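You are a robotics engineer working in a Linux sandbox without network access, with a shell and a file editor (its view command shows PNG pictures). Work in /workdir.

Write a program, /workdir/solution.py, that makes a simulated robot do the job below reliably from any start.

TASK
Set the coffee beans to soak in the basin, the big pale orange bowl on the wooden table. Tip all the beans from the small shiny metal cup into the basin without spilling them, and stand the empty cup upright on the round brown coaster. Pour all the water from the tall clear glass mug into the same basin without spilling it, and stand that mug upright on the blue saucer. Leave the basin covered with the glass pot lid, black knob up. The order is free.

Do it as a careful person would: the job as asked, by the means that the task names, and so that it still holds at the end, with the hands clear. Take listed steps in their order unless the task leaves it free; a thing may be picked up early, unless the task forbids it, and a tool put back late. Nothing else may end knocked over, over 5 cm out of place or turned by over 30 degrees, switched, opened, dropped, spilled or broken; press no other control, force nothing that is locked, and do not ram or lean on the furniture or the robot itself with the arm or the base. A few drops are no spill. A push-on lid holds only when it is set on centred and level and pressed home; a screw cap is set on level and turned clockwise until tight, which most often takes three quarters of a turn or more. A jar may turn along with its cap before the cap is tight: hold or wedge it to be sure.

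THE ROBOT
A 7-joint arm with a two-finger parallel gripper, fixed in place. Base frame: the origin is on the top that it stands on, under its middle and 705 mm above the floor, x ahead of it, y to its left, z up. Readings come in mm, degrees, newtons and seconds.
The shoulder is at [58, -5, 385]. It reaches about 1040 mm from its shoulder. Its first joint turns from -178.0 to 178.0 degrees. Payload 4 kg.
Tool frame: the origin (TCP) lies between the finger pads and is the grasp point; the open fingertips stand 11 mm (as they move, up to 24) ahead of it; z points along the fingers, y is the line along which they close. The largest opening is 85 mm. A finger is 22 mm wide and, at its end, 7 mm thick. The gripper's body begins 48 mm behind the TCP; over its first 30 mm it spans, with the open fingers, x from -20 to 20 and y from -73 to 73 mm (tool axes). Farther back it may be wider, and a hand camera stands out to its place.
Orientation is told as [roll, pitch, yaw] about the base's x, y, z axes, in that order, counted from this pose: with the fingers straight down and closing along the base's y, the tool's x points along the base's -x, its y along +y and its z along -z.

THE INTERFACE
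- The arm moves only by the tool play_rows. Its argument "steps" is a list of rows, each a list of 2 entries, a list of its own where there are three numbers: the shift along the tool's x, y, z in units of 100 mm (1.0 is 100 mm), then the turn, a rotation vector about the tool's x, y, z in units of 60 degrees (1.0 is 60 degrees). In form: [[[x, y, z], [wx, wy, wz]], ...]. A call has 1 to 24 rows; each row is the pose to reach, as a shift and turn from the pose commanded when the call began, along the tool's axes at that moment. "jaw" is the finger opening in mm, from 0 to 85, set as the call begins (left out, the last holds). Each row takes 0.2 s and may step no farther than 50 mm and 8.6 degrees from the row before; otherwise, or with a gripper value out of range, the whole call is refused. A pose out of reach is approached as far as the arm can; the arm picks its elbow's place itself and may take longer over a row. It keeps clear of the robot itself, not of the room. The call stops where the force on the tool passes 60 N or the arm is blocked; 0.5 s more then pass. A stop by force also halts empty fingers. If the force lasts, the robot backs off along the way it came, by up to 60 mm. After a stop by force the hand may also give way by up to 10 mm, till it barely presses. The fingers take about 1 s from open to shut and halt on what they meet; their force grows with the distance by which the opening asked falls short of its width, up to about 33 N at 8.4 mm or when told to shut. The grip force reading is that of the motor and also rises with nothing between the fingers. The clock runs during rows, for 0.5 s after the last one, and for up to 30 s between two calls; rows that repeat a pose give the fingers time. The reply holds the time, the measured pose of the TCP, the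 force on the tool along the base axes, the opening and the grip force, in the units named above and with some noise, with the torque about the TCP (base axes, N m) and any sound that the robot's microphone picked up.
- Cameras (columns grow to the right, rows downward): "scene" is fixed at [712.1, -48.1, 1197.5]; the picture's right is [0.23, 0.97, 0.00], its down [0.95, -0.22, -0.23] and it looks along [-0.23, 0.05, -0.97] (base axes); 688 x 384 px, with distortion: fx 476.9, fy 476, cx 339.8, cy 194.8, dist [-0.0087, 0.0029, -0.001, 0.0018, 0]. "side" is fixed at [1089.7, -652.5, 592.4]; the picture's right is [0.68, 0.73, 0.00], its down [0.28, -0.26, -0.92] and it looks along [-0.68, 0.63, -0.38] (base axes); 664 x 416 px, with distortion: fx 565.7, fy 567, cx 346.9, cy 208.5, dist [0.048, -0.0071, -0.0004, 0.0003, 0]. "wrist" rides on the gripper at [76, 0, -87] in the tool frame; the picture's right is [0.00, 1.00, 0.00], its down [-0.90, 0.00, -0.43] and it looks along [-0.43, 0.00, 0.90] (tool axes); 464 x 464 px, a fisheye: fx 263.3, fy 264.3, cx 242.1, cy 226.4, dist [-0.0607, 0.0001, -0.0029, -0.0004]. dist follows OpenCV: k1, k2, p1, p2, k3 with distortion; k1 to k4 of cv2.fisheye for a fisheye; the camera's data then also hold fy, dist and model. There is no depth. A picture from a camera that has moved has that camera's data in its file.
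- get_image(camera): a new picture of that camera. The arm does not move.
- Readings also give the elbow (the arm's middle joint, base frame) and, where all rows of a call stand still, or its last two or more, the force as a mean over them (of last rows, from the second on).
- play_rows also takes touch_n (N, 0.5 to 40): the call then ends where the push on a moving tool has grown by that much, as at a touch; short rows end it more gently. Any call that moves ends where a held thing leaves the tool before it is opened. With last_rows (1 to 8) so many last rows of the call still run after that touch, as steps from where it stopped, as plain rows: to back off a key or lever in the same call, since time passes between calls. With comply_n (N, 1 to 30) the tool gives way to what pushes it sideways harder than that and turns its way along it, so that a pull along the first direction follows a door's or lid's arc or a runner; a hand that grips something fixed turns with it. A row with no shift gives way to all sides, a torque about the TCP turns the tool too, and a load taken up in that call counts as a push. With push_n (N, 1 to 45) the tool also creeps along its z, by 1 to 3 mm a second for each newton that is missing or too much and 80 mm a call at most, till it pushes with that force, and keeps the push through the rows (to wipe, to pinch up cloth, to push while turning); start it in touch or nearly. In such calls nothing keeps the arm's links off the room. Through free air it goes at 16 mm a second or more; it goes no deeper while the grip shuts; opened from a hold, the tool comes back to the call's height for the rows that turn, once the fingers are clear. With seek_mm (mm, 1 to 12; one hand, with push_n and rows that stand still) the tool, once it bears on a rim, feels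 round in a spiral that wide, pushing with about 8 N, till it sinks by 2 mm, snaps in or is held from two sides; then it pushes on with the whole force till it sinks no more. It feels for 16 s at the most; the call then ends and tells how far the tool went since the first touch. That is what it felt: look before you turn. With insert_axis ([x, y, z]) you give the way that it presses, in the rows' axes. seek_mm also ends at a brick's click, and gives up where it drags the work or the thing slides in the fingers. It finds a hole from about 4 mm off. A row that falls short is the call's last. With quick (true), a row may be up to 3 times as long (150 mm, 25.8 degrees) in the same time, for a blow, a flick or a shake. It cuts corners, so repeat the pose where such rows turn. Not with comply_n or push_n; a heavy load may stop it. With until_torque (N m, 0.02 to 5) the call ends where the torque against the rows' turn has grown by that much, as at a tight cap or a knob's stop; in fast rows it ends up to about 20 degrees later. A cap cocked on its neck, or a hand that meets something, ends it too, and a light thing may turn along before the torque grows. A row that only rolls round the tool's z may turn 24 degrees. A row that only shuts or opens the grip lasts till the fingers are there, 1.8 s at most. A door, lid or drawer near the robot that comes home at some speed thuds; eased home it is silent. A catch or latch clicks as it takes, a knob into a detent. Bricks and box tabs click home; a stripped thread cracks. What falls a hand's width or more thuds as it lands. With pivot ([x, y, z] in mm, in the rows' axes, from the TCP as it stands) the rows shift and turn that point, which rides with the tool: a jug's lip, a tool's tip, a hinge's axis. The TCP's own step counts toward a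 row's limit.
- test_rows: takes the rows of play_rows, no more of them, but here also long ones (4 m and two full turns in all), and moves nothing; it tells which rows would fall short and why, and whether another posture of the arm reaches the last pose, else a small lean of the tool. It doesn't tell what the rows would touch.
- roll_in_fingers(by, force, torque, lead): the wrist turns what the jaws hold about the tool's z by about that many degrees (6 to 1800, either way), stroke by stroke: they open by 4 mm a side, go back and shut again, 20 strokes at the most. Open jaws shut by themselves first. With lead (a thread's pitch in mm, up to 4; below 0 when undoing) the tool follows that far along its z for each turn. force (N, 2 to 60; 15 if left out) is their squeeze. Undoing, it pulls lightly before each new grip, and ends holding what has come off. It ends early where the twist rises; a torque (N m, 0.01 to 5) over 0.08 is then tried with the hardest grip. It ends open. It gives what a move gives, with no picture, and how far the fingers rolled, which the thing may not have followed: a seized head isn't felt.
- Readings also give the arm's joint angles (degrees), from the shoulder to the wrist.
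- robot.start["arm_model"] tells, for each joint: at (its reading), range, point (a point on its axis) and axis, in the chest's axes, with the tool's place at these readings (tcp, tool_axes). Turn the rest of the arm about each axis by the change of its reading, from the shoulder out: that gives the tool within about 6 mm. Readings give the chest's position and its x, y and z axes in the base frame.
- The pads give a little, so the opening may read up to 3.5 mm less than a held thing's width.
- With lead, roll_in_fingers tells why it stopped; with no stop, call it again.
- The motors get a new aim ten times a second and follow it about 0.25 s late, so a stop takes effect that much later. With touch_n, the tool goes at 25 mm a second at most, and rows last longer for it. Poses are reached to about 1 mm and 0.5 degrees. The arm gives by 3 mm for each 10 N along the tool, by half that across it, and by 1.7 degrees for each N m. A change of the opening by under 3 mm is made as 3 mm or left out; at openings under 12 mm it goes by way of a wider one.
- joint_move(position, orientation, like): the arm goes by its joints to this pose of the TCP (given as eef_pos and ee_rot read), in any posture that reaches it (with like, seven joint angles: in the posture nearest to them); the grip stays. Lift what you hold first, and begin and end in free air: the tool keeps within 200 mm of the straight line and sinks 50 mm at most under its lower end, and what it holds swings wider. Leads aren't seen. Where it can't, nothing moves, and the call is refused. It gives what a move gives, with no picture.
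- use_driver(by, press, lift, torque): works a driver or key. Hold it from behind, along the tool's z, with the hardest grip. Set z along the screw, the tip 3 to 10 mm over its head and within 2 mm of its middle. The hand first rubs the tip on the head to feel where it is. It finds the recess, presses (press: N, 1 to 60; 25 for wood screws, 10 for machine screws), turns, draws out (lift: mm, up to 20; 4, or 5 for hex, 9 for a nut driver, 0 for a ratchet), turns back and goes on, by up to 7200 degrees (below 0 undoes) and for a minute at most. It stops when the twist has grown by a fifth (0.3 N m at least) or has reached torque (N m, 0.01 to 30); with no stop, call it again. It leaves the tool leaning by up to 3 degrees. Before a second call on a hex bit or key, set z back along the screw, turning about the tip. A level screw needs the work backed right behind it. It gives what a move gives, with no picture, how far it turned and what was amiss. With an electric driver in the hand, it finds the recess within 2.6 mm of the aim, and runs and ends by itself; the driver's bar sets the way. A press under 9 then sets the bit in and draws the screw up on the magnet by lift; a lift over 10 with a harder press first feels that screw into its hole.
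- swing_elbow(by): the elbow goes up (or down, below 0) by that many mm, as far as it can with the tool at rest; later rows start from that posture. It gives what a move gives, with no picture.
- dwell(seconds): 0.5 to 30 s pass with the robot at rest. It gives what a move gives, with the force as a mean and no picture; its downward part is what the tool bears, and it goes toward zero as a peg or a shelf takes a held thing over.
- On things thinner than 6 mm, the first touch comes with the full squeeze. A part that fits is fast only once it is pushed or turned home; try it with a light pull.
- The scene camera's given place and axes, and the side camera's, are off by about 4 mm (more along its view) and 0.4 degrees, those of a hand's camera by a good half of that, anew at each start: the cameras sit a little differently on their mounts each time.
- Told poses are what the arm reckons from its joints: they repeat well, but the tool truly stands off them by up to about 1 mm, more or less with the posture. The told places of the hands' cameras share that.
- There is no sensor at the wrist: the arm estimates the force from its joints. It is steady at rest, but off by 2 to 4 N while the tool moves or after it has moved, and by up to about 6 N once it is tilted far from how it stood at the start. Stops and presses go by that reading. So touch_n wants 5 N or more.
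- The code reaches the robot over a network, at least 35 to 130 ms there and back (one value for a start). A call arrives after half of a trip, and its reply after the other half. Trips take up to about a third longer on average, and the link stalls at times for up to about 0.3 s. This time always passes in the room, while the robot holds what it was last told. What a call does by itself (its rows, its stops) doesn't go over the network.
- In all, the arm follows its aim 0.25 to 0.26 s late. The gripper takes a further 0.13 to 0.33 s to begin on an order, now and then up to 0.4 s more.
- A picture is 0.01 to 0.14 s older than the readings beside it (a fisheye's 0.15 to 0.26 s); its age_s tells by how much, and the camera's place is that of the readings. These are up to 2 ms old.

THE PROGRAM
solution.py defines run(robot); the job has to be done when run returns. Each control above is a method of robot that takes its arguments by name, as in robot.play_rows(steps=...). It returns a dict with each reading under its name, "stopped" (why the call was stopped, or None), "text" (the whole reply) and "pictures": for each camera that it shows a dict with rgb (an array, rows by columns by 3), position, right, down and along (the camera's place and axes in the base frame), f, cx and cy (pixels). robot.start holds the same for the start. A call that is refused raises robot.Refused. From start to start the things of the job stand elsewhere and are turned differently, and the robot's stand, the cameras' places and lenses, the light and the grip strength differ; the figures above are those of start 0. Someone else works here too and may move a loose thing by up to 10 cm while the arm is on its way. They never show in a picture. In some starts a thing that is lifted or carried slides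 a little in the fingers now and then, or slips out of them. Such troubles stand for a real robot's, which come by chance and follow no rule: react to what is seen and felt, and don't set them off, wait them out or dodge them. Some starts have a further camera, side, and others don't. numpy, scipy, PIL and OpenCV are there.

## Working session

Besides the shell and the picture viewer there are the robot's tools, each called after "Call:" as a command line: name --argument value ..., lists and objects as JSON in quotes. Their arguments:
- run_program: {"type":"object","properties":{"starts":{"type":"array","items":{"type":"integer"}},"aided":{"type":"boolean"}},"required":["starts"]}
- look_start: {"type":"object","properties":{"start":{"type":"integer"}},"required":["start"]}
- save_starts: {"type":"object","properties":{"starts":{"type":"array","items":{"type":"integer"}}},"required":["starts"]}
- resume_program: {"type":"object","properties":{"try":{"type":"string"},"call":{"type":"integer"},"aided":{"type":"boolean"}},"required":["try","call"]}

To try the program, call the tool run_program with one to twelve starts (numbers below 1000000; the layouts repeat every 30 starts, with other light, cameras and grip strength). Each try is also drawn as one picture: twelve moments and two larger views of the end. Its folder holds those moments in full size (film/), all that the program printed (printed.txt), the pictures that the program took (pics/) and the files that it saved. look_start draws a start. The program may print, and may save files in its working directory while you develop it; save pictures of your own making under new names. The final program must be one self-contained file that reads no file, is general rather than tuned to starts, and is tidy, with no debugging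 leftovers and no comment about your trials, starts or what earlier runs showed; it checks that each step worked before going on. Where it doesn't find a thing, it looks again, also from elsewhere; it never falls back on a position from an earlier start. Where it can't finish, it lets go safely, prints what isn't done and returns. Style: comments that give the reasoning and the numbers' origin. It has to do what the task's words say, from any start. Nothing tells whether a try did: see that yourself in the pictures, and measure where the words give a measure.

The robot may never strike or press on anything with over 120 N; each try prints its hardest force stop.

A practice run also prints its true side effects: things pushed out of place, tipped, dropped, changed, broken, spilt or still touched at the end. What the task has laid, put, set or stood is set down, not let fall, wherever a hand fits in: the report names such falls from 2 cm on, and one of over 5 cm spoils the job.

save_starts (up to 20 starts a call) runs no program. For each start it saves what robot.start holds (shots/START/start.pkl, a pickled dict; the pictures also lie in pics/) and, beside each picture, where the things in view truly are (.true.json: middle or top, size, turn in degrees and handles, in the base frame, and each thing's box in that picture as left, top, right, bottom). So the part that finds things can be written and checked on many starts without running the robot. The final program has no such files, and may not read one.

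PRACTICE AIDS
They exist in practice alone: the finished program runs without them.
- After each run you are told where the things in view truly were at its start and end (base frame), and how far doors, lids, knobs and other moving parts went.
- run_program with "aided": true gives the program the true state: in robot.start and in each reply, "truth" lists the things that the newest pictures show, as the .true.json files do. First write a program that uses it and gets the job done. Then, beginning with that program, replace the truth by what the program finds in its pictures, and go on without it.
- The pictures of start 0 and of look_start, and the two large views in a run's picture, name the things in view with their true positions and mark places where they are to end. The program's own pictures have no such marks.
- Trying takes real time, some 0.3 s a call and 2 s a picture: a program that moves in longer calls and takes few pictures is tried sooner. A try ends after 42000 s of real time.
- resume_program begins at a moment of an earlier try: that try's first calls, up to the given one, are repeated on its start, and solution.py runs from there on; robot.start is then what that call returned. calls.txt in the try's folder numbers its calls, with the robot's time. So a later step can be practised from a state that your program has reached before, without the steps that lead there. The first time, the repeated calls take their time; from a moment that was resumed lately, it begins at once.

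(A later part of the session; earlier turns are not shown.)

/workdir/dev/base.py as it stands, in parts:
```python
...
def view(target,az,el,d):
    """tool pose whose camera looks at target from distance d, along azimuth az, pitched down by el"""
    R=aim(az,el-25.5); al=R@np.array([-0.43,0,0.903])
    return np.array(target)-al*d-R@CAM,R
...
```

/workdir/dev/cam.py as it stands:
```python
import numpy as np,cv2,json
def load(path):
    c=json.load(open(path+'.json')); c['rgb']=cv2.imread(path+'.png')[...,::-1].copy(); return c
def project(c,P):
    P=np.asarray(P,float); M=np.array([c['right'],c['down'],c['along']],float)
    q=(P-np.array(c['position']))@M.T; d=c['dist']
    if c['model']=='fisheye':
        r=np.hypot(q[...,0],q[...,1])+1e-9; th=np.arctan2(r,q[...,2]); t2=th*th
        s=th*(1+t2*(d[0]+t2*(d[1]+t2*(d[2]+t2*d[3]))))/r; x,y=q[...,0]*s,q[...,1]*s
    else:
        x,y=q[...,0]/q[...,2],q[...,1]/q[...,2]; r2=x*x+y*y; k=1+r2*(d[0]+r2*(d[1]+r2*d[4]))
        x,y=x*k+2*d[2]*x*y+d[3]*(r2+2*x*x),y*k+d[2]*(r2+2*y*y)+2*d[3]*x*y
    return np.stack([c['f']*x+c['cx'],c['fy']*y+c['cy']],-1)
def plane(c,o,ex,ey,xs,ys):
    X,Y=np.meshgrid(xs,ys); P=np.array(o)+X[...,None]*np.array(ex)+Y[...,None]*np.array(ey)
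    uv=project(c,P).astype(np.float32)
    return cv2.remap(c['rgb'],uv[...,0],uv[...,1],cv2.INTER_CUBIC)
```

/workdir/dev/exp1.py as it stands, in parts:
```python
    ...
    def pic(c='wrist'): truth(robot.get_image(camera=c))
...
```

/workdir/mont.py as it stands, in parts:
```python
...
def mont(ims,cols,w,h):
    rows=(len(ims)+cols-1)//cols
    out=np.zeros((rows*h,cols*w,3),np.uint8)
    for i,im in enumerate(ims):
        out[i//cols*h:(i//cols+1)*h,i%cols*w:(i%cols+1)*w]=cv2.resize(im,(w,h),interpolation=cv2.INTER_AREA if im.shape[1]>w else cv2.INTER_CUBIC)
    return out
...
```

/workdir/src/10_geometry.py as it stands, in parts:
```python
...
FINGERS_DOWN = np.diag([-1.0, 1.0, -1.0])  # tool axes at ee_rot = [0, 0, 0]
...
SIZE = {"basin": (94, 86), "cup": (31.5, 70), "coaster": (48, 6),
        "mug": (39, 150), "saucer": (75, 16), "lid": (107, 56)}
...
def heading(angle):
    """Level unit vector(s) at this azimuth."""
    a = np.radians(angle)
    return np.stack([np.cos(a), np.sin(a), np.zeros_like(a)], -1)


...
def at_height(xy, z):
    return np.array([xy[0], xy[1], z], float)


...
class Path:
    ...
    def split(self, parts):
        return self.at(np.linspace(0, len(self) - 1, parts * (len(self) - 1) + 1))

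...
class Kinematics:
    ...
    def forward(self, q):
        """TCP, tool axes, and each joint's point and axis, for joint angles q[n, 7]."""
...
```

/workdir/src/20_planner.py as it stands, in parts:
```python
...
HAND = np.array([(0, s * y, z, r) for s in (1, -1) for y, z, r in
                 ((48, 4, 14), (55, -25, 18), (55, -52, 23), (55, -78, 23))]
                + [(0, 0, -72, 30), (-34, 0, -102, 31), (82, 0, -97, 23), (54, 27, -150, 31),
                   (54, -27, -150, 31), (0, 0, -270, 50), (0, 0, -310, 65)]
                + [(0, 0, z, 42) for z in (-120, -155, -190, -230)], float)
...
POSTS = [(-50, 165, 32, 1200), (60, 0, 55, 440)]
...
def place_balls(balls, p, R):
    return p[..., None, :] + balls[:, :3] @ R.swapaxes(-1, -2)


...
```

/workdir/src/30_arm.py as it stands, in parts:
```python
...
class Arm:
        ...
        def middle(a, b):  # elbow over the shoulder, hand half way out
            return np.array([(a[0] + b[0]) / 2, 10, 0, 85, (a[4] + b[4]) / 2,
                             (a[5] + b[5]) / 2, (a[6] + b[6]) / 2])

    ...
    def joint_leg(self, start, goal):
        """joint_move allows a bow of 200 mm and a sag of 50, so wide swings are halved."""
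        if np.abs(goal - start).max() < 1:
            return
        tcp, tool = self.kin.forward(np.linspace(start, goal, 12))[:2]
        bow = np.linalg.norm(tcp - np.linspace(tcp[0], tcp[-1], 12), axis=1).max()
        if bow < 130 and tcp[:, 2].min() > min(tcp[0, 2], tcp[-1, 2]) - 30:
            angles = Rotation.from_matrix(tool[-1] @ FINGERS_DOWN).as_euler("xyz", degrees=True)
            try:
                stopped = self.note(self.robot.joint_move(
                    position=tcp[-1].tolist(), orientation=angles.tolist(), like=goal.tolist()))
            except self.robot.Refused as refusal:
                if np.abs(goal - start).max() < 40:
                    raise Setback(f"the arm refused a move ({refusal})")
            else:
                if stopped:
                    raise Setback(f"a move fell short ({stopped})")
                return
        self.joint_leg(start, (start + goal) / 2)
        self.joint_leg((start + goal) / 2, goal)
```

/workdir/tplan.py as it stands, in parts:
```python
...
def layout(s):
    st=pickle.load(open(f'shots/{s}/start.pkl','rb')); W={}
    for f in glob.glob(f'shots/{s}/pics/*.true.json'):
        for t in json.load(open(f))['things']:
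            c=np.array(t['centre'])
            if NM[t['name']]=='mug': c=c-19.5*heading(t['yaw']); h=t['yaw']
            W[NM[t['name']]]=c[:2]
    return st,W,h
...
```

View /workdir/v/t2.png

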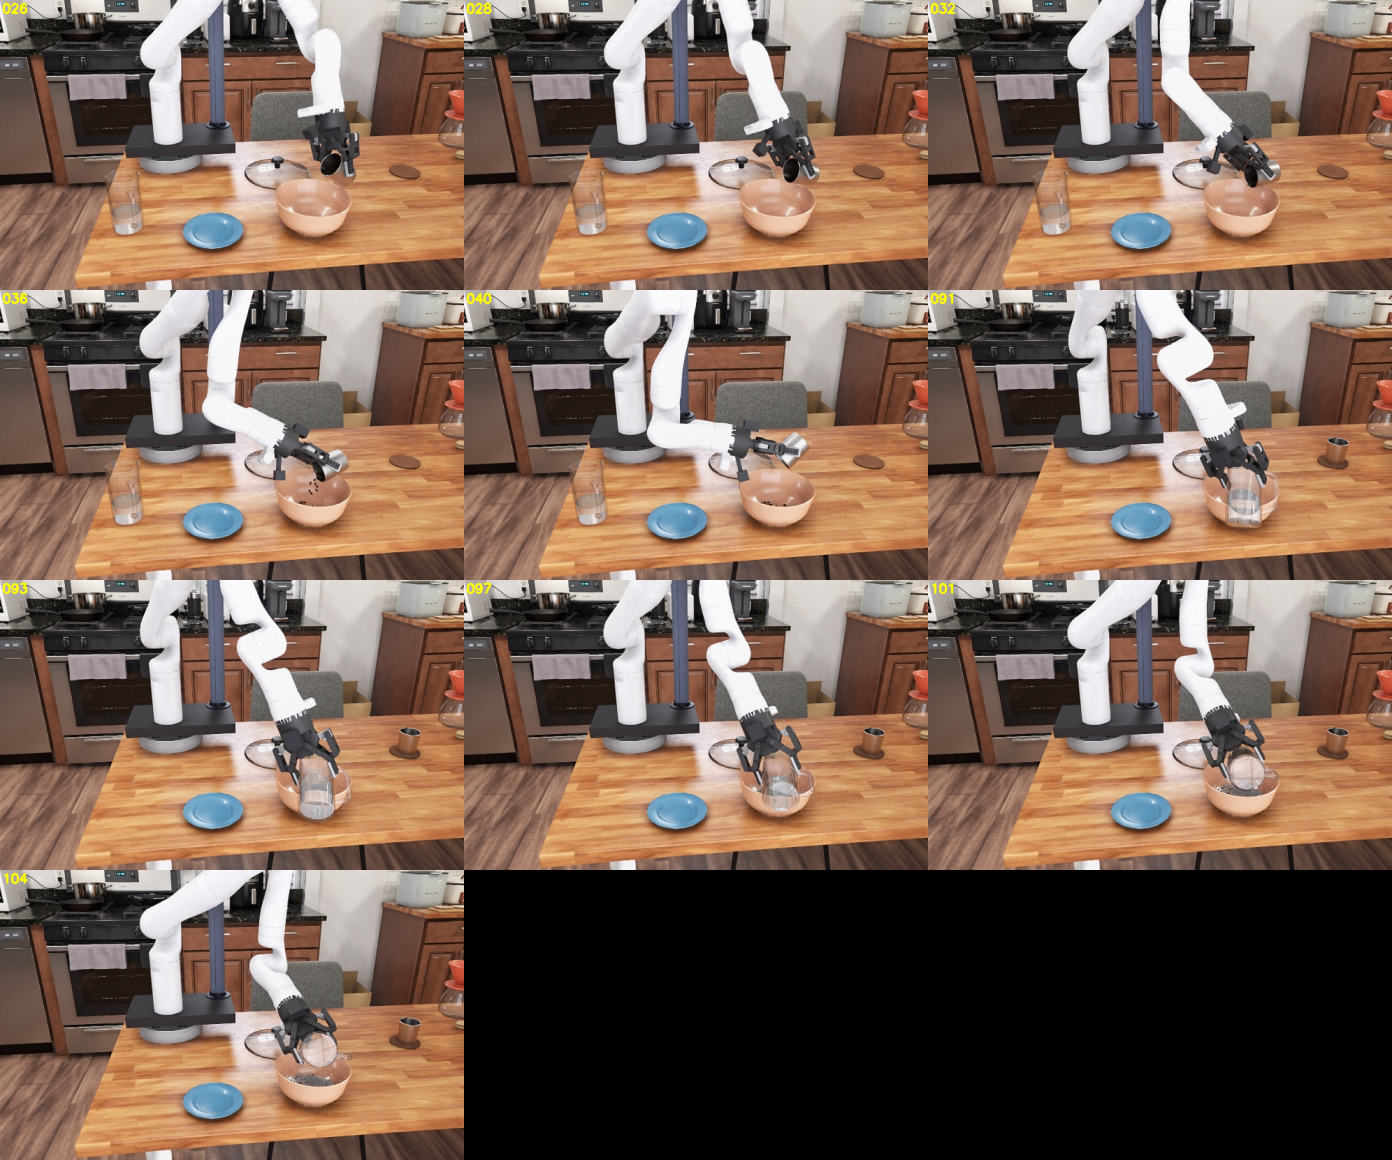

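View /workdir/v/t.png

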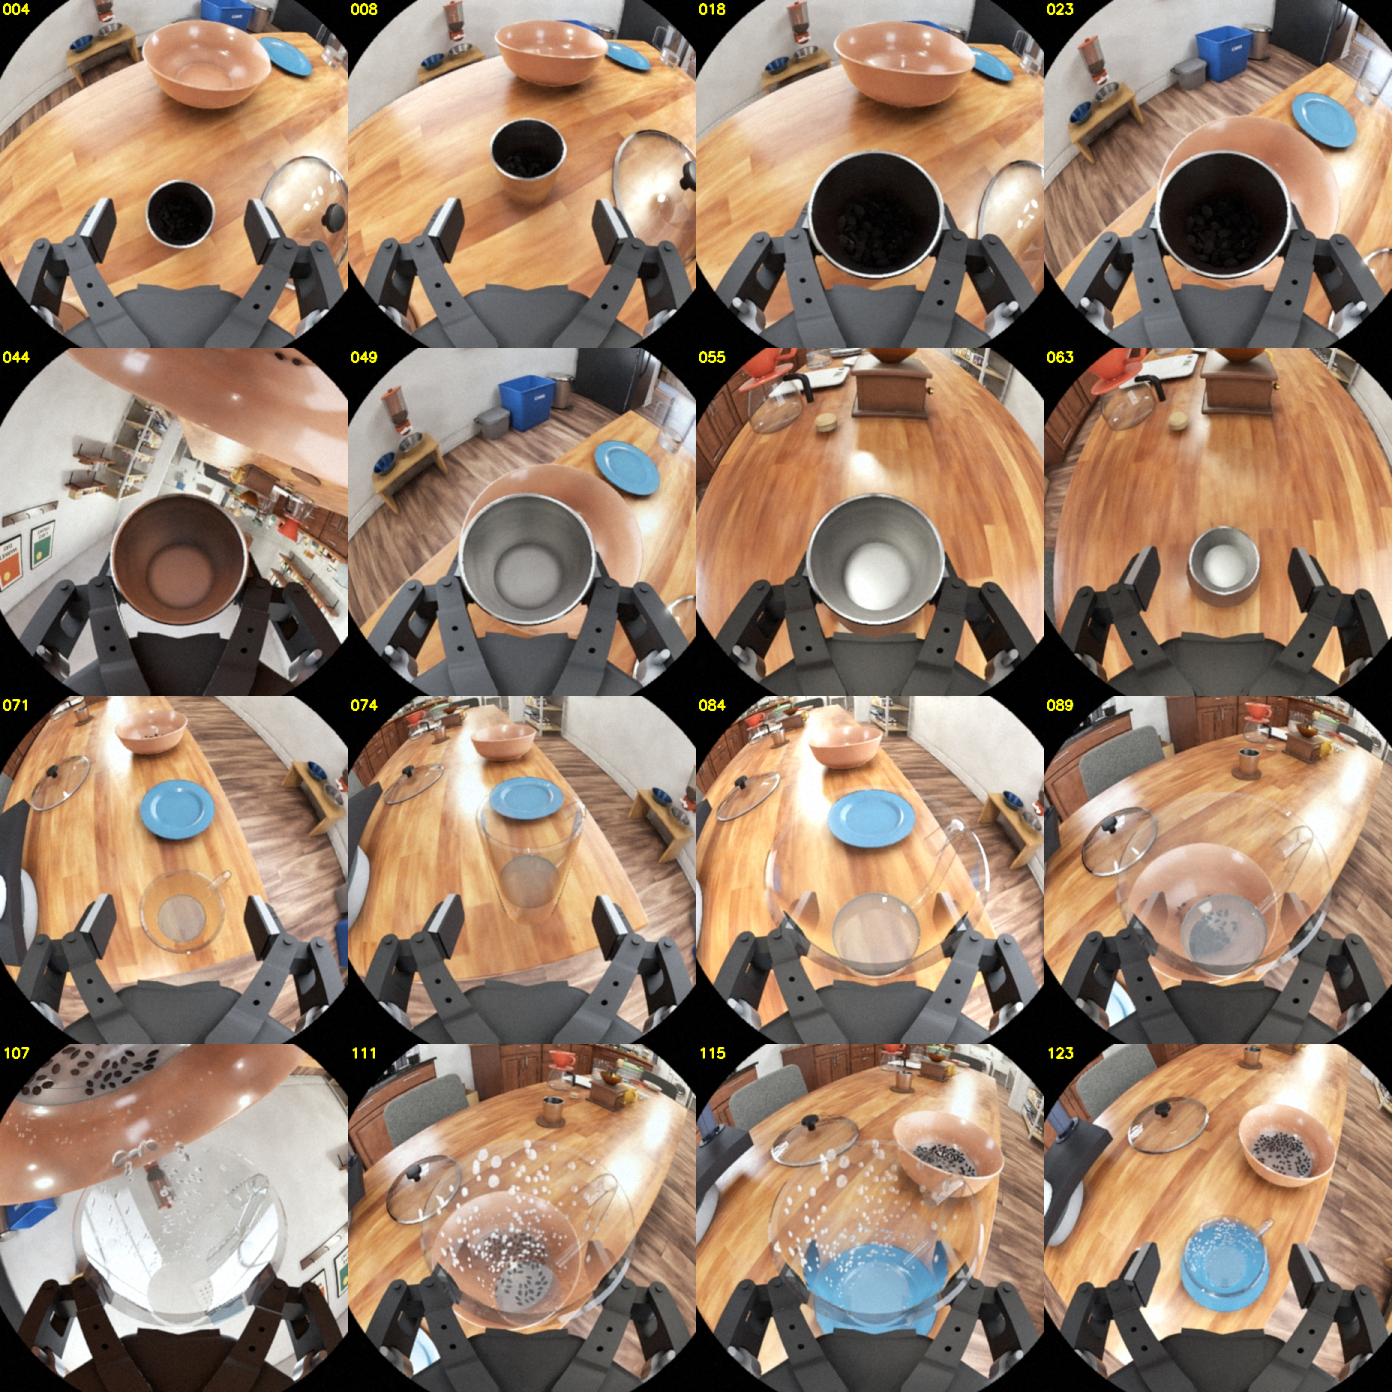

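```bash
cd /workdir; ls -l --time-style=full-iso runs/006*/ runs/006*/pics/*.png | awk '{print $7,$9}' | cut -c1-8,19- | sed 's/runs.*pics.//' | sort | tr '\n' ' '; echo; cat runs/006*/calls.txt | awk '{printf "%s:%s:%s ",$1,$2,substr($4,1,4)}'; grep -v "^{" runs/006*/printed.txt | sed -n 17,22p | cut -c1-300
```

```text
      00:00:00 000_scene.png 00:00:00 000_side.png 00:00:00 000_wrist.png 00:00:00 004_wrist.png 00:00:00 008_wrist.png 00:00:00 018_wrist.png 00:00:00 023_wrist.png 00:00:00 026_side.png 00:00:00 028_side.png 00:00:00 032_side.png 00:00:00 036_side.png 00:00:00 040_side.png 00:00:00 044_wrist.png 00:00:00 045_scene.png 00:00:00 049_wrist.png 00:00:00 055_wrist.png 00:00:00 063_wrist.png 00:00:00 071_wrist.png 00:00:00 074_wrist.png 00:00:00 084_wrist.png 00:00:00 089_wrist.png 00:00:00 091_side.png 00:00:00 093_side.png 00:00:00 097_side.png 00:00:00 101_side.png 00:00:00 104_side.png 00:00:00 107_wrist.png 00:00:00 108_scene.png 00:00:00 111_wrist.png 00:00:00 115_wrist.png 00:00:00 123_wrist.png 00:00:00 calls.txt 00:00:00 film.png 13:24:46 solution.py 13:39:24 pics 13:39:27 printed.txt 13:40:02 film 
1:13.1:join 2:17.7:join 3:17.8:get_ 4:19.4:dwel 5:21.0:play 6:21.1:get_ 7:22.6:dwel 8:26.8:play 9:28.4:dwel 10:31.0:play 11:32.5:dwel 12:34.3:play 13:35.9:dwel 14:36.0:get_ 15:36.3:test 16:39.1:play 17:40.7:dwel 18:40.8:get_ 19:44.4:play 20:44.4:get_ 21:48.0:play 22:48.1:get_ 23:49.7:dwel 24:53.3:play 25:53.3:get_ 26:54.9:dwel 27:58.5:play 28:58.6:get_ 29:60.2:dwel 30:63.8:play 31:63.8:get_ 32:65.4:dwel 33:68.0:dwel 34:68.1:get_ 35:68.2:get_ 36:73.6:play 37:75.1:dwel 38:75.2:get_ 39:79.0:play 40:82.6:play 41:84.1:dwel 42:84.3:get_ 43:89.2:play 44:90.7:dwel 45:93.3:play 46:94.9:dwel 47:97.7:play 48:97.8:get_ 49:99.4:dwel 50:108.3:join 51:110.8:join 52:113.9:join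 53:118.2:join 54:118.3:get_ 55:119.9:dwel 56:121.7:play 57:121.8:get_ 58:123.4:dwel 59:127.5:play 60:129.1:dwel 61:131.7:play 62:133.3:dwel 63:135.1:play 64:136.7:dwel 65:136.7:get_ 66:137.0:test 67:141.6:play 68:143.2:dwel 69:143.3:get_ 70:146.8:play 71:146.9:get_ 72:150.5:play 73:150.6:get_ 74:152.2:dwel 75:155.8:play 76:155.8:get_ 77:157.4:dwel 78:161.0:play 79:161.1:get_ 80:162.7:dwel 81:165.1:play 82:165.1:get_ 83:166.7:dwel 84:169.3:dwel 85:169.4:get_ 86:169.5:get_ 87:174.7:play 88:176.3:dwel 89:176.3:get_ 90:179.4:play 91:181.0:dwel 92:181.1:get_ 93:184.7:play 94:186.9:play 95:188.5:dwel 96:190.7:play 97:192.3:dwel 98:195.4:play 99:195.5:get_ 100:197.1:dwel above 84.1 [187.5 770.2  77.7] [ 63.6  71.7 -21.7  84.1   6.5 -25.3  21.6] F [0.1, -0.3, 0.1] [-0.1, -0.1, -0.03] 61.2 18.8 [188.0, 773.0, 71.0] 3 {} 
stopped in row 21: the force on the tool changed by as much as was asked; the commanded pose now lies on the row's line, as far along as the tool got
down 90.7 [188.4 773.6  47. ] [ 63.9  75.9 -21.5  81.8   7.9 -27.8  21.9] F [-0.8, 0.2, 0.8] [0.14, -0.09, -0.06] 61.2 18.7 [188.0, 775.0, 41.0] 0 {} 
open 94.9 [188.4 773.6  46.9] [ 63.9  75.9 -21.5  81.8   7.9 -27.8  21.9] F [-0.7, 0.6, 0.5] [0.12, -0.09, -0.05] 85.3 0.0 [188.0, 775.0, 41.0] 0 {} 
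left 99.4 [188.4 761.  140.1] [ 67.9  60.2 -15.8  81.8  -0.7  -4.2  20.3] F [0.9, -0.4, -0.5] [0.34, -0.05, 0.1] 85.3 0.2 [188.0, 775.0, 41.0] 0 {} 
Grip(name='mug', dip=30, height=90, handle=-50.0) 75.0 [-47.3  39.8   0.  111.  138.5 -64.4 -27.2] (np.float64(0.6756614177780087), np.float64(2.784812731598723), np.float64(2.200315828148679), np.float64(120.0), 30)
```

Call:
save_starts --starts '[40,41,42,43,44,45,46,47,48,49,50,51,52,53,54,55,56,57,58,59]'

```text
shots/40: start.pkl, pics/000_scene.true.json, pics/000_wrist.true.json, pics/000_side.true.json
shots/41: start.pkl, pics/000_scene.true.json, pics/000_wrist.true.json, pics/000_side.true.json
shots/42: start.pkl, pics/000_scene.true.json, pics/000_wrist.true.json, pics/000_side.true.json
shots/43: start.pkl, pics/000_scene.true.json, pics/000_wrist.true.json, pics/000_side.true.json
shots/44: start.pkl, pics/000_scene.true.json, pics/000_wrist.true.json, pics/000_side.true.json
shots/45: start.pkl, pics/000_scene.true.json, pics/000_wrist.true.json, pics/000_side.true.json
shots/46: start.pkl, pics/000_scene.true.json, pics/000_wrist.true.json, pics/000_side.true.json
shots/47: start.pkl, pics/000_scene.true.json, pics/000_wrist.true.json, pics/000_side.true.json
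shots/48: start.pkl, pics/000_scene.true.json, pics/000_wrist.true.json, pics/000_side.true.json
shots/49: start.pkl, pics/000_scene.true.json, pics/000_wrist.true.json, pics/000_side.true.json
shots/50: start.pkl, pics/000_scene.true.json, pics/000_wrist.true.json, pics/000_side.true.json
shots/51: start.pkl, pics/000_scene.true.json, pics/000_wrist.true.json, pics/000_side.true.json
shots/52: start.pkl, pics/000_scene.true.json, pics/000_wrist.true.json, pics/000_side.true.json
shots/53: start.pkl, pics/000_scene.true.json, pics/000_wrist.true.json, pics/000_side.true.json
shots/54: start.pkl, pics/000_scene.true.json, pics/000_wrist.true.json, pics/000_side.true.json
shots/55: start.pkl, pics/000_scene.true.json, pics/000_wrist.true.json, pics/000_side.true.json
shots/56: start.pkl, pics/000_scene.true.json, pics/000_wrist.true.json, pics/000_side.true.json
shots/57: start.pkl, pics/000_scene.true.json, pics/000_wrist.true.json, pics/000_side.true.json
shots/58: start.pkl, pics/000_scene.true.json, pics/000_wrist.true.json, pics/000_side.true.json
shots/59: start.pkl, pics/000_scene.true.json, pics/000_wrist.true.json, pics/000_side.true.json
```

Call:
save_starts --starts '[60,61,62,63,64,65,66,67,68,69,70,71,72,73,74,75,76,77,78,79]'

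```text
shots/60: start.pkl, pics/000_scene.true.json, pics/000_wrist.true.json, pics/000_side.true.json
shots/61: start.pkl, pics/000_scene.true.json, pics/000_wrist.true.json, pics/000_side.true.json
shots/62: start.pkl, pics/000_scene.true.json, pics/000_wrist.true.json, pics/000_side.true.json
shots/63: start.pkl, pics/000_scene.true.json, pics/000_wrist.true.json, pics/000_side.true.json
shots/64: start.pkl, pics/000_scene.true.json, pics/000_wrist.true.json, pics/000_side.true.json
shots/65: start.pkl, pics/000_scene.true.json, pics/000_wrist.true.json, pics/000_side.true.json
shots/66: start.pkl, pics/000_scene.true.json, pics/000_wrist.true.json, pics/000_side.true.json
shots/67: start.pkl, pics/000_scene.true.json, pics/000_wrist.true.json, pics/000_side.true.json
shots/68: start.pkl, pics/000_scene.true.json, pics/000_wrist.true.json, pics/000_side.true.json
shots/69: start.pkl, pics/000_scene.true.json, pics/000_wrist.true.json, pics/000_side.true.json
shots/70: start.pkl, pics/000_scene.true.json, pics/000_wrist.true.json, pics/000_side.true.json
shots/71: start.pkl, pics/000_scene.true.json, pics/000_wrist.true.json, pics/000_side.true.json
shots/72: start.pkl, pics/000_scene.true.json, pics/000_wrist.true.json, pics/000_side.true.json
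shots/73: start.pkl, pics/000_scene.true.json, pics/000_wrist.true.json, pics/000_side.true.json
shots/74: start.pkl, pics/000_scene.true.json, pics/000_wrist.true.json, pics/000_side.true.json
shots/75: start.pkl, pics/000_scene.true.json, pics/000_wrist.true.json, pics/000_side.true.json
shots/76: start.pkl, pics/000_scene.true.json, pics/000_wrist.true.json, pics/000_side.true.json
shots/77: start.pkl, pics/000_scene.true.json, pics/000_wrist.true.json, pics/000_side.true.json
shots/78: start.pkl, pics/000_scene.true.json, pics/000_wrist.true.json, pics/000_side.true.json
shots/79: start.pkl, pics/000_scene.true.json, pics/000_wrist.true.json, pics/000_side.true.json
```

Call:
save_starts --starts '[80,81,82,83,84,85,86,87,88,89,90,91,92,93,94,95,96,97,98,99]'

```text
shots/80: start.pkl, pics/000_scene.true.json, pics/000_wrist.true.json, pics/000_side.true.json
shots/81: start.pkl, pics/000_scene.true.json, pics/000_wrist.true.json, pics/000_side.true.json
shots/82: start.pkl, pics/000_scene.true.json, pics/000_wrist.true.json, pics/000_side.true.json
shots/83: start.pkl, pics/000_scene.true.json, pics/000_wrist.true.json, pics/000_side.true.json
shots/84: start.pkl, pics/000_scene.true.json, pics/000_wrist.true.json, pics/000_side.true.json
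shots/85: start.pkl, pics/000_scene.true.json, pics/000_wrist.true.json, pics/000_side.true.json
shots/86: start.pkl, pics/000_scene.true.json, pics/000_wrist.true.json, pics/000_side.true.json
shots/87: start.pkl, pics/000_scene.true.json, pics/000_wrist.true.json, pics/000_side.true.json
shots/88: start.pkl, pics/000_scene.true.json, pics/000_wrist.true.json, pics/000_side.true.json
shots/89: start.pkl, pics/000_scene.true.json, pics/000_wrist.true.json, pics/000_side.true.json
shots/90: start.pkl, pics/000_scene.true.json, pics/000_wrist.true.json, pics/000_side.true.json
shots/91: start.pkl, pics/000_scene.true.json, pics/000_wrist.true.json, pics/000_side.true.json
shots/92: start.pkl, pics/000_scene.true.json, pics/000_wrist.true.json, pics/000_side.true.json
shots/93: start.pkl, pics/000_scene.true.json, pics/000_wrist.true.json, pics/000_side.true.json
shots/94: start.pkl, pics/000_scene.true.json, pics/000_wrist.true.json, pics/000_side.true.json
shots/95: start.pkl, pics/000_scene.true.json, pics/000_wrist.true.json, pics/000_side.true.json
shots/96: start.pkl, pics/000_scene.true.json, pics/000_wrist.true.json, pics/000_side.true.json
shots/97: start.pkl, pics/000_scene.true.json, pics/000_wrist.true.json, pics/000_side.true.json
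shots/98: start.pkl, pics/000_scene.true.json, pics/000_wrist.true.json, pics/000_side.true.json
shots/99: start.pkl, pics/000_scene.true.json, pics/000_wrist.true.json, pics/000_side.true.json
```

```bash
cd /workdir; cat > t.py <<'E'
import sys; sys.path.insert(0,'dev')
from tplan import *
from cam import load,plane; from mont import mont
rows=[]
for n,z,hf in [('mug',70,110),('coaster',6,90),('cup',70,70),('basin',86,130),('lid',20,140),('saucer',14,110)]:
  for s in list(range(41,77,3))+list(range(42,78,3)):
    st,W,h=layout(s); c=st['pictures']['scene']
    xs=np.linspace(-hf,hf,112)
    rows.append(plane(c,[*W[n],z],[1,0,0],[0,1,0],xs,xs[::-1])[...,::-1])
cv2.imwrite('v/t.png',mont(rows,12,112,112))
E
python3 t.py
```

```text
(no output)
```

View /workdir/v/t.png

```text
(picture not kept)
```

```bash
cd /workdir; ls . src dev runs; ls shots | wc -l
cat > src/40_vision.py <<'E'


# ----------------------------------------------------------------------------------------------
# Seeing. Everything in the job is round and of known size, so a picture is redrawn as a map of a
# level plane, where a thing's outline at that height is a true circle, and searched for circles.
# ----------------------------------------------------------------------------------------------

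def ball_points(balls):
    """Points on the surfaces of balls (x, y, z, radius): array[ball, point, 3]."""
    ways = np.array([w for w in itertools.product((-1, 0, 1), repeat=3) if any(w)], float)
    ways /= np.linalg.norm(ways, axis=1, keepdims=True)
    balls = np.asarray(balls, float)
    return balls[:, None, :3] + balls[:, None, 3:] * ways


def box_points(x, y, z):
    return np.array(list(itertools.product(*(np.linspace(*span, 5) for span in (x, y, z)))))


def cylinder_points(xy, radius, heights):
    return np.vstack([at_height(xy, z) + radius * heading(np.arange(0, 360, 10)) for z in heights])


def gripper_parts(gap):
    """Convex parts of the gripper as the wrist camera sees it, as points in the tool frame."""
    half = gap / 2
    parts = [box_points((-22, 22), (-40, 40), (-90, -46))]
    for s in (1, -1):
        ahead = 13 * np.sqrt(max(1 - (gap / 85) ** 2, 0))  # closing fingers also move forward
        knuckle = box_points((-20, 20), (half - 3, half + 32), (-45 + ahead, -20 + ahead))
        root = box_points((-20, 20), (5, 75), (-90, -78))
        parts += [box_points((-13, 13), (half - 2, half + 16), (-28, 14 + ahead)) * [1, s, 1],
                  np.vstack([knuckle, root]) * [1, s, 1]]
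    return parts


class Picture:
    def __init__(self, data, shift=(0, 0, 0)):
        self.rgb, self.lens = np.ascontiguousarray(data["rgb"], np.uint8), data
        self.position = np.array(data["position"], float) + shift
        self.axes = np.array([data["right"], data["down"], data["along"]], float)
        self.fisheye = data.get("model") == "fisheye"
        self.clear = np.ones(self.rgb.shape[:2], np.uint8)  # 0 where something hides the table
        if self.fisheye:  # its corners are black beyond about 250 pixels from the middle
            v, u = np.indices(self.clear.shape)
            self.clear[np.hypot(u - data["cx"], v - data["cy"]) > 0.95 * data["f"]] = 0

    def project(self, points):
        """Pixels of points in the base frame; far outside the picture if behind the camera."""
        q = (np.asarray(points, float) - self.position) @ self.axes.T
        lens, d = self.lens, np.r_[self.lens.get("dist", []), np.zeros(5)]
        if self.fisheye:
            r = np.hypot(q[..., 0], q[..., 1]) + 1e-9
            theta = np.minimum(np.arctan2(r, q[..., 2]), 1.3)
            t = theta**2
            scale = theta * (1 + t * (d[0] + t * (d[1] + t * (d[2] + t * d[3])))) / r
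            x, y = q[..., 0] * scale, q[..., 1] * scale
        else:
            x, y = (q[..., i] / np.maximum(q[..., 2], 1) for i in (0, 1))
            r2 = np.minimum(x * x + y * y, 3)
            scale = 1 + r2 * (d[0] + r2 * (d[1] + r2 * d[4]))
            tx, ty = np.clip(x, -2, 2), np.clip(y, -2, 2)
            x = x * scale + 2 * d[2] * tx * ty + d[3] * (r2 + 2 * tx * tx)
            y = y * scale + 2 * d[3] * tx * ty + d[2] * (r2 + 2 * ty * ty)
        pixels = [lens["f"] * x + lens["cx"], lens.get("fy", lens["f"]) * y + lens["cy"]]
        return np.clip(np.stack(pixels, -1), -2e4, 2e4).astype(np.float32)

    def hide(self, parts):
        """Leave out what these convex parts, each given by points, cover in the picture."""
        for points in parts:
            hull = cv2.convexHull(self.project(points).round().astype(np.int32))
            cv2.fillConvexPoly(self.clear, hull, 0)

    def sample(self, points):
        """Colours at an array[rows, columns, 3] of points, and whether each is in clear view."""
        uv = self.project(points)
        colours = cv2.remap(self.rgb, uv, None, cv2.INTER_CUBIC, borderMode=cv2.BORDER_REPLICATE)
        return colours.astype(np.float32), cv2.remap(self.clear, uv, None, cv2.INTER_NEAREST) > 0

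    def grain(self, point):
        """Size of a pixel at this point, in mm."""
        return np.linalg.norm(point - self.position) / self.lens["f"]


class Map:
    """A square of the level plane at height z, with `cell` mm to a pixel."""

    def __init__(self, picture, middle, half, z, cell):
        n = int(np.ceil(half / cell))
        self.cell, self.origin = cell, np.asarray(middle[:2], float) - n * cell
        y, x = np.indices((2 * n + 1, 2 * n + 1)) * cell
        self.xy = self.origin + np.stack([x, y], -1)
        rgb, clear = picture.sample(np.dstack([self.xy, np.full(x.shape, z)]))
        self.clear = ndimage.binary_erosion(clear, iterations=2).astype(np.float32)
        # In logarithms, brightness and colour cast are mere offsets; 25 tames the dark's noise.
        self.log = np.log(rgb + 25)

    def correlate(self, values, kernel):
        return cv2.filter2D(values * self.clear, -1, kernel.astype(np.float32),
                            borderType=cv2.BORDER_CONSTANT)

    def polar(self, radius):
        n = int(radius / self.cell) + 4
        y, x = (np.indices((2 * n + 1, 2 * n + 1)) - n) * self.cell
        return np.hypot(x, y), np.arctan2(y, x)

    def mean(self, values, inner, outer):
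        """Mean of the values over a band round each pixel."""
        r, _ = self.polar(outer)
        band = (r >= inner) & (r <= outer)
        return self.correlate(values, band) / np.maximum(self.correlate(np.float32(1), band), 1)

    def edges(self, faint):
        """Direction of the edge at each pixel as a doubled angle, in full from `faint` on.

        Doubling makes light and dark edges alike, as a glass rim is both by turns.
        """
        smooth = cv2.GaussianBlur(self.log, (0, 0), 0.7)
        gx, gy = (cv2.Sobel(smooth, -1, *order) / 8 for order in ((1, 0), (0, 1)))
        # Differences in hue count double: wood grain is mostly one of brightness.
        gx, gy = (2 * g - g.mean(-1, keepdims=True) for g in (gx, gy))
        xx, yy, xy = (cv2.GaussianBlur((a * b).mean(-1), (0, 0), 0.7)
                      for a, b in ((gx, gx), (gy, gy), (gx, gy)))
        power = xx + yy + faint**2
        return (xx - yy) / power, 2 * xy / power

    def circle(self, radius, width, faint=0.015):
        """How well a circle round each pixel runs along edges (up to 1), and how much is in view.

        Straight grain adds as much as it takes away round a circle, so bare wood scores about 0.
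        """
        r, angle = self.polar(radius + 2 * width)
        ring = np.exp(-0.5 * ((r - radius) / max(width, 0.6 * self.cell)) ** 2)
        ring /= ring.sum()
        c, s = self.edges(faint)
        seen = self.correlate(np.float32(1), ring)
        total = self.correlate(c, ring * np.cos(2 * angle)) + self.correlate(s, ring * np.sin(2 * angle))
        return total / np.maximum(seen, 0.5), seen

    def peaks(self, score, count, apart=40):
        """The highest peaks as (score, xy), each placed between pixels by a parabola."""
        score, found = score.copy(), []
        for _ in range(count):
            row, col = np.unravel_index(score[1:-1, 1:-1].argmax(), np.subtract(score.shape, 2))
            patch = score[row:row + 3, col:col + 3]
            shift = [np.clip((c - a) / max(4 * b - 2 * a - 2 * c, 1e-9), -0.5, 0.5)
                     for a, b, c in (patch[1], patch[:, 1])]
            xy = self.xy[row + 1, col + 1] + self.cell * np.array(shift)
            found.append((float(patch[1, 1]), xy))
            score[np.linalg.norm(self.xy - xy, axis=-1) < apart] = -1
        return found
E
cat > tv0.py <<'E'
from tplan import *
exec(open('src/40_vision.py').read())
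# radius scan of the circle score at true places, to learn the radii and colours
spec={'cup':(70,range(24,37)),'coaster':(6,range(43,54)),'saucer':(15,range(69,81)),'basin':(85,range(88,100)),'lid':(4,range(99,112))}
for n,(z,rs) in spec.items():
    out=[];col=[]
    for s in range(0,100,3):
        st,W,h=layout(s); pic=Picture(st['pictures']['scene'])
        m=Map(pic,W[n],160,z,2.5); near=np.linalg.norm(m.xy-W[n],axis=-1)<30
        sc=[np.where(near,m.circle(r,1.5)[0],-1) for r in rs]; out.append([a.max() for a in sc])
        b=sc[int(np.argmax(out[-1]))]; i=np.unravel_index(b.argmax(),b.shape); R=SIZE[n][0]
        f=[m.log.mean(-1),m.log[...,2]-m.log[...,0],m.log[...,1]-(m.log[...,0]+m.log[...,2])/2]
        col.append([m.mean(x,0,R-6)[i] for x in f]+[m.mean(x,R+8,R+25)[i] for x in f])
    np.set_printoptions(precision=2); col=np.array(col)
    print(n,list(rs)[0],np.mean(out,0),np.max(out,1).min()); d=col[:,:3]-col[:,3:]
    print('   in',col[:,:3].min(0),col[:,:3].max(0),'diff',d.min(0),np.median(d,0),d.max(0))
E
OMP_NUM_THREADS=1 python3 tv0.py
```

```text
.:
dev
kin0.py
m2.py
mont.py
pics
runs
shots
show.py
solution.py
src
start0
t.py
tplan.py
v
vw.py

dev:
__pycache__
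base.py
cam.py
exp1.py
kin.py

runs:
003_start0
004_start0
005_start2
006_start4

src:
10_geometry.py
20_planner.py
30_arm.py
100
cup 24 [0.91 0.94 0.95 0.96 0.96 0.95 0.95 0.94 0.93 0.92 0.9  0.88 0.84] 0.9257661
   in [ 3.34 -0.2  -0.05] [ 3.76 -0.06 -0.02] diff [-1.73  0.38 -0.06] [-1.49  0.53 -0.04] [-1.28  0.62 -0.01]
coaster 43 [0.77 0.81 0.84 0.86 0.87 0.87 0.86 0.84 0.81 0.76 0.69] 0.7876632
   in [ 4.59 -0.64 -0.07] [ 4.99 -0.46 -0.03] diff [-0.54 -0.19 -0.09] [-0.29  0.09 -0.05] [-0.23  0.15 -0.03]
saucer 69 [0.95 0.96 0.97 0.97 0.98 0.97 0.97 0.97 0.96 0.94 0.92 0.89] 0.9450882
   in [5.07 0.27 0.04] [5.35 0.52 0.08] diff [-0.02  0.59  0.03] [0.05 0.91 0.07] [0.11 1.11 0.08]
basin 88 [0.85 0.88 0.9  0.92 0.92 0.92 0.92 0.91 0.89 0.86 0.82 0.76] 0.8069273
   in [ 4.94 -0.61 -0.08] [ 5.29 -0.41 -0.03] diff [-0.01  0.04 -0.07] [ 0.04  0.11 -0.06] [ 0.21  0.17 -0.04]
lid 99 [0.65 0.68 0.71 0.73 0.74 0.76 0.77 0.77 0.78 0.79 0.79 0.79 0.77] 0.49610367
   in [ 4.81 -0.52 -0.04] [ 5.2  -0.19  0.  ] diff [-0.16  0.07 -0.03] [-0.09  0.12 -0.02] [-0.03  0.18 -0.01]
```

```bash
cd /workdir; cat > src/45_things.py <<'E'


def ramp(value, none, full):
    """0 at `none`, 1 at `full`, linear between."""
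    return np.clip((value - none) / (full - none), 0, 1)


class Search:
    """Where a thing may stand in one picture: a score from 0 to 1 for each place on a map.

    The colour limits lie well outside the spread of the things' colours, in logarithms, over
    pictures in many lights: bluishness (blue over red) is about -0.7 for the table's wood, -0.5
    for basin and coaster, -0.1 for grey and +0.4 for the saucer.
    """

    def __init__(self, picture, middle, half, cell):
        self.picture, self.middle, self.half, self.cell = picture, middle, half, cell

    def map(self, z):
        return Map(self.picture, self.middle, self.half, z, self.cell)

    def outline(self, z, radius):
        """A map, the circle score on it, and brightness and bluishness inside and round the circle."""
        m = self.map(z)
        score, seen = m.circle(radius, 1.2)
        light, blue = m.log.mean(-1), m.log[..., 2] - m.log[..., 0]
        inside = [m.mean(v, 0, 0.85 * radius) for v in (light, blue)]
        around = [m.mean(v, radius + 6, radius + 22) for v in (light, blue)]
        return m, np.maximum(score, 0) * ramp(seen, 0.2, 0.4), inside, around

    def cup(self):
        """With beans in it, it is black inside, and stands out against wood."""
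        m, score, (light, _), (light_around, blue_around) = self.outline(70, 29)
        return m, score * ramp(light_around - light, 0.6, 1.0) * ramp(blue_around, -0.1, -0.25)

    def empty_cup(self):
        m, score, (_, blue), (_, blue_around) = self.outline(70, 31)
        return m, score * ramp(blue - blue_around, 0.0, 0.15)

    def coaster(self):
        m, score, (light, blue), (light_around, _) = self.outline(5, 47.5)
        spread = np.sqrt(np.maximum(m.mean(m.log.mean(-1) ** 2, 0, 0.85 * 47.5) - light**2, 0))
        return m, (score * ramp(light_around - light, 0.0, 0.12) * ramp(blue, -0.15, -0.3)
                   * ramp(spread, 0.2, 0.1))

    def saucer(self):
        m, score, (light, blue), (_, blue_around) = self.outline(15, 74)
        return m, score * ramp(blue, 0, 0.12) * ramp(blue - blue_around, 0.1, 0.3) * ramp(light, 4.2, 4.6)

    def basin(self):
        m, score, _, _ = self.outline(85, 93)
        wall = m.mean(m.log[..., 2] - m.log[..., 0], 70, 86)
        return m, score * ramp(wall, -0.1, -0.22)

    def lid(self, foot=0):
        """A black knob with the steel rim round it."""
        m, score, (light, _), (light_around, _) = self.outline(foot + 52, 18.5)
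        rim = np.maximum(self.map(foot + 4).circle(106, 2)[0], 0)
        rim = ndimage.maximum_filter(rim, 1 + 2 * int(4 / self.cell))
        return m, np.sqrt(score * rim) * ramp(light_around - light, 0.2, 0.5)

    def mug(self):
        """The glass rim, and under it the water, which shows as a grey disc 40 to 65 mm up."""
        m = self.map(149)
        rim, seen = m.circle(37.5, 1.2, faint=0.01)
        water = 0
        for z in (42, 51, 60):
            _, score, (light, blue), (light_around, blue_around) = self.outline(z, 35)
            grey = ramp(blue - blue_around, 0.0, 0.08) * ramp(light_around - light, 0.6, 0.4)
            water = np.maximum(water, score * grey * ramp(blue, 0.1, 0) * ramp(blue_around, -0.15, -0.3))
        water = ndimage.maximum_filter(water, 1 + 2 * int(2 / self.cell))
        return m, np.sqrt(np.maximum(rim, 0) * water) * ramp(seen, 0.2, 0.4)
E
cat > tv1.py <<'E'
from tplan import *
exec(open('src/40_vision.py').read()+open('src/45_things.py').read())
def hide_arm(pic,kin,q):
    tcp,tool,J,_=kin.forward(np.array(q)[None]); J=J[0]
    hand=ball_points(np.c_[place_balls(HAND,tcp,tool)[0],HAND[:,3]+6])
    links=ball_points(np.c_[np.vstack([at_height(J[0],100),J[1],J[3],J[5]]),np.full(4,62)])
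    pic.hide(list(hand)+[np.vstack(links[i:i+2]) for i in range(3)]+[cylinder_points(POSTS[0],36,(100,1000))])
if __name__=='__main__':
  cam=sys.argv[1]; res={}
  for s in eval(sys.argv[2]):
    st,W,h=layout(s); pic=Picture(st['pictures'][cam]); kin=Kinematics(st)
    if cam=='scene': hide_arm(pic,kin,st['joint angles'])
    else: pic.hide([np.array(st['eef_pos'])+p@FINGERS_DOWN for p in gripper_parts(85)])
    S=Search(pic,(300,0),950,3.0)
    for n in (sys.argv[3].split(',') if len(sys.argv)>3 else SIZE):
        m,sc=getattr(S,n)(); sc=sc*(np.linalg.norm(m.xy-[60,0],axis=-1)<1080); pk=m.peaks(sc,4)
        d=np.linalg.norm(m.xy-W[n],axis=-1); t=sc[d<35].max(); f=np.where(d>50,sc,0); i=np.unravel_index(f.argmax(),f.shape)
        vis=m.mean(np.float32(1)+0*sc,0,1)  if 0 else m.clear[d<SIZE[n][0]].mean()
        res.setdefault(n,[]).append((t,f.max(),s,vis,m.xy[i]))
  for n,r in res.items():
    v=[a for a in r if a[3]>0.9]
    print(n,'visible',len(v),'true pct',np.percentile([a[0] for a in v],[0,5,25,50]).round(2).tolist() if v else '','false pct',np.percentile([a[1] for a in r],[50,90,100]).round(2).tolist())
    print('   low',[(a[2],round(float(a[0]),2),round(float(a[1]),2)) for a in sorted(v,key=lambda a:a[0]-a[1])[:6]],'high false',[(a[2],round(float(a[1]),2),a[4].tolist()) for a in sorted(r,key=lambda a:-a[1])[:3]])
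E
export OMP_NUM_THREADS=1; time (python3 tv1.py scene "range(100)" > o1.txt & python3 tv1.py wrist "range(100)" > o2.txt; wait); cat o1.txt o2.txt
```

```text
bash:  2474 Killed                     python3 tv1.py wrist "range(100)" > o2.txt

real	4m38.790s
user	5m51.539s
sys	0m22.512s
```

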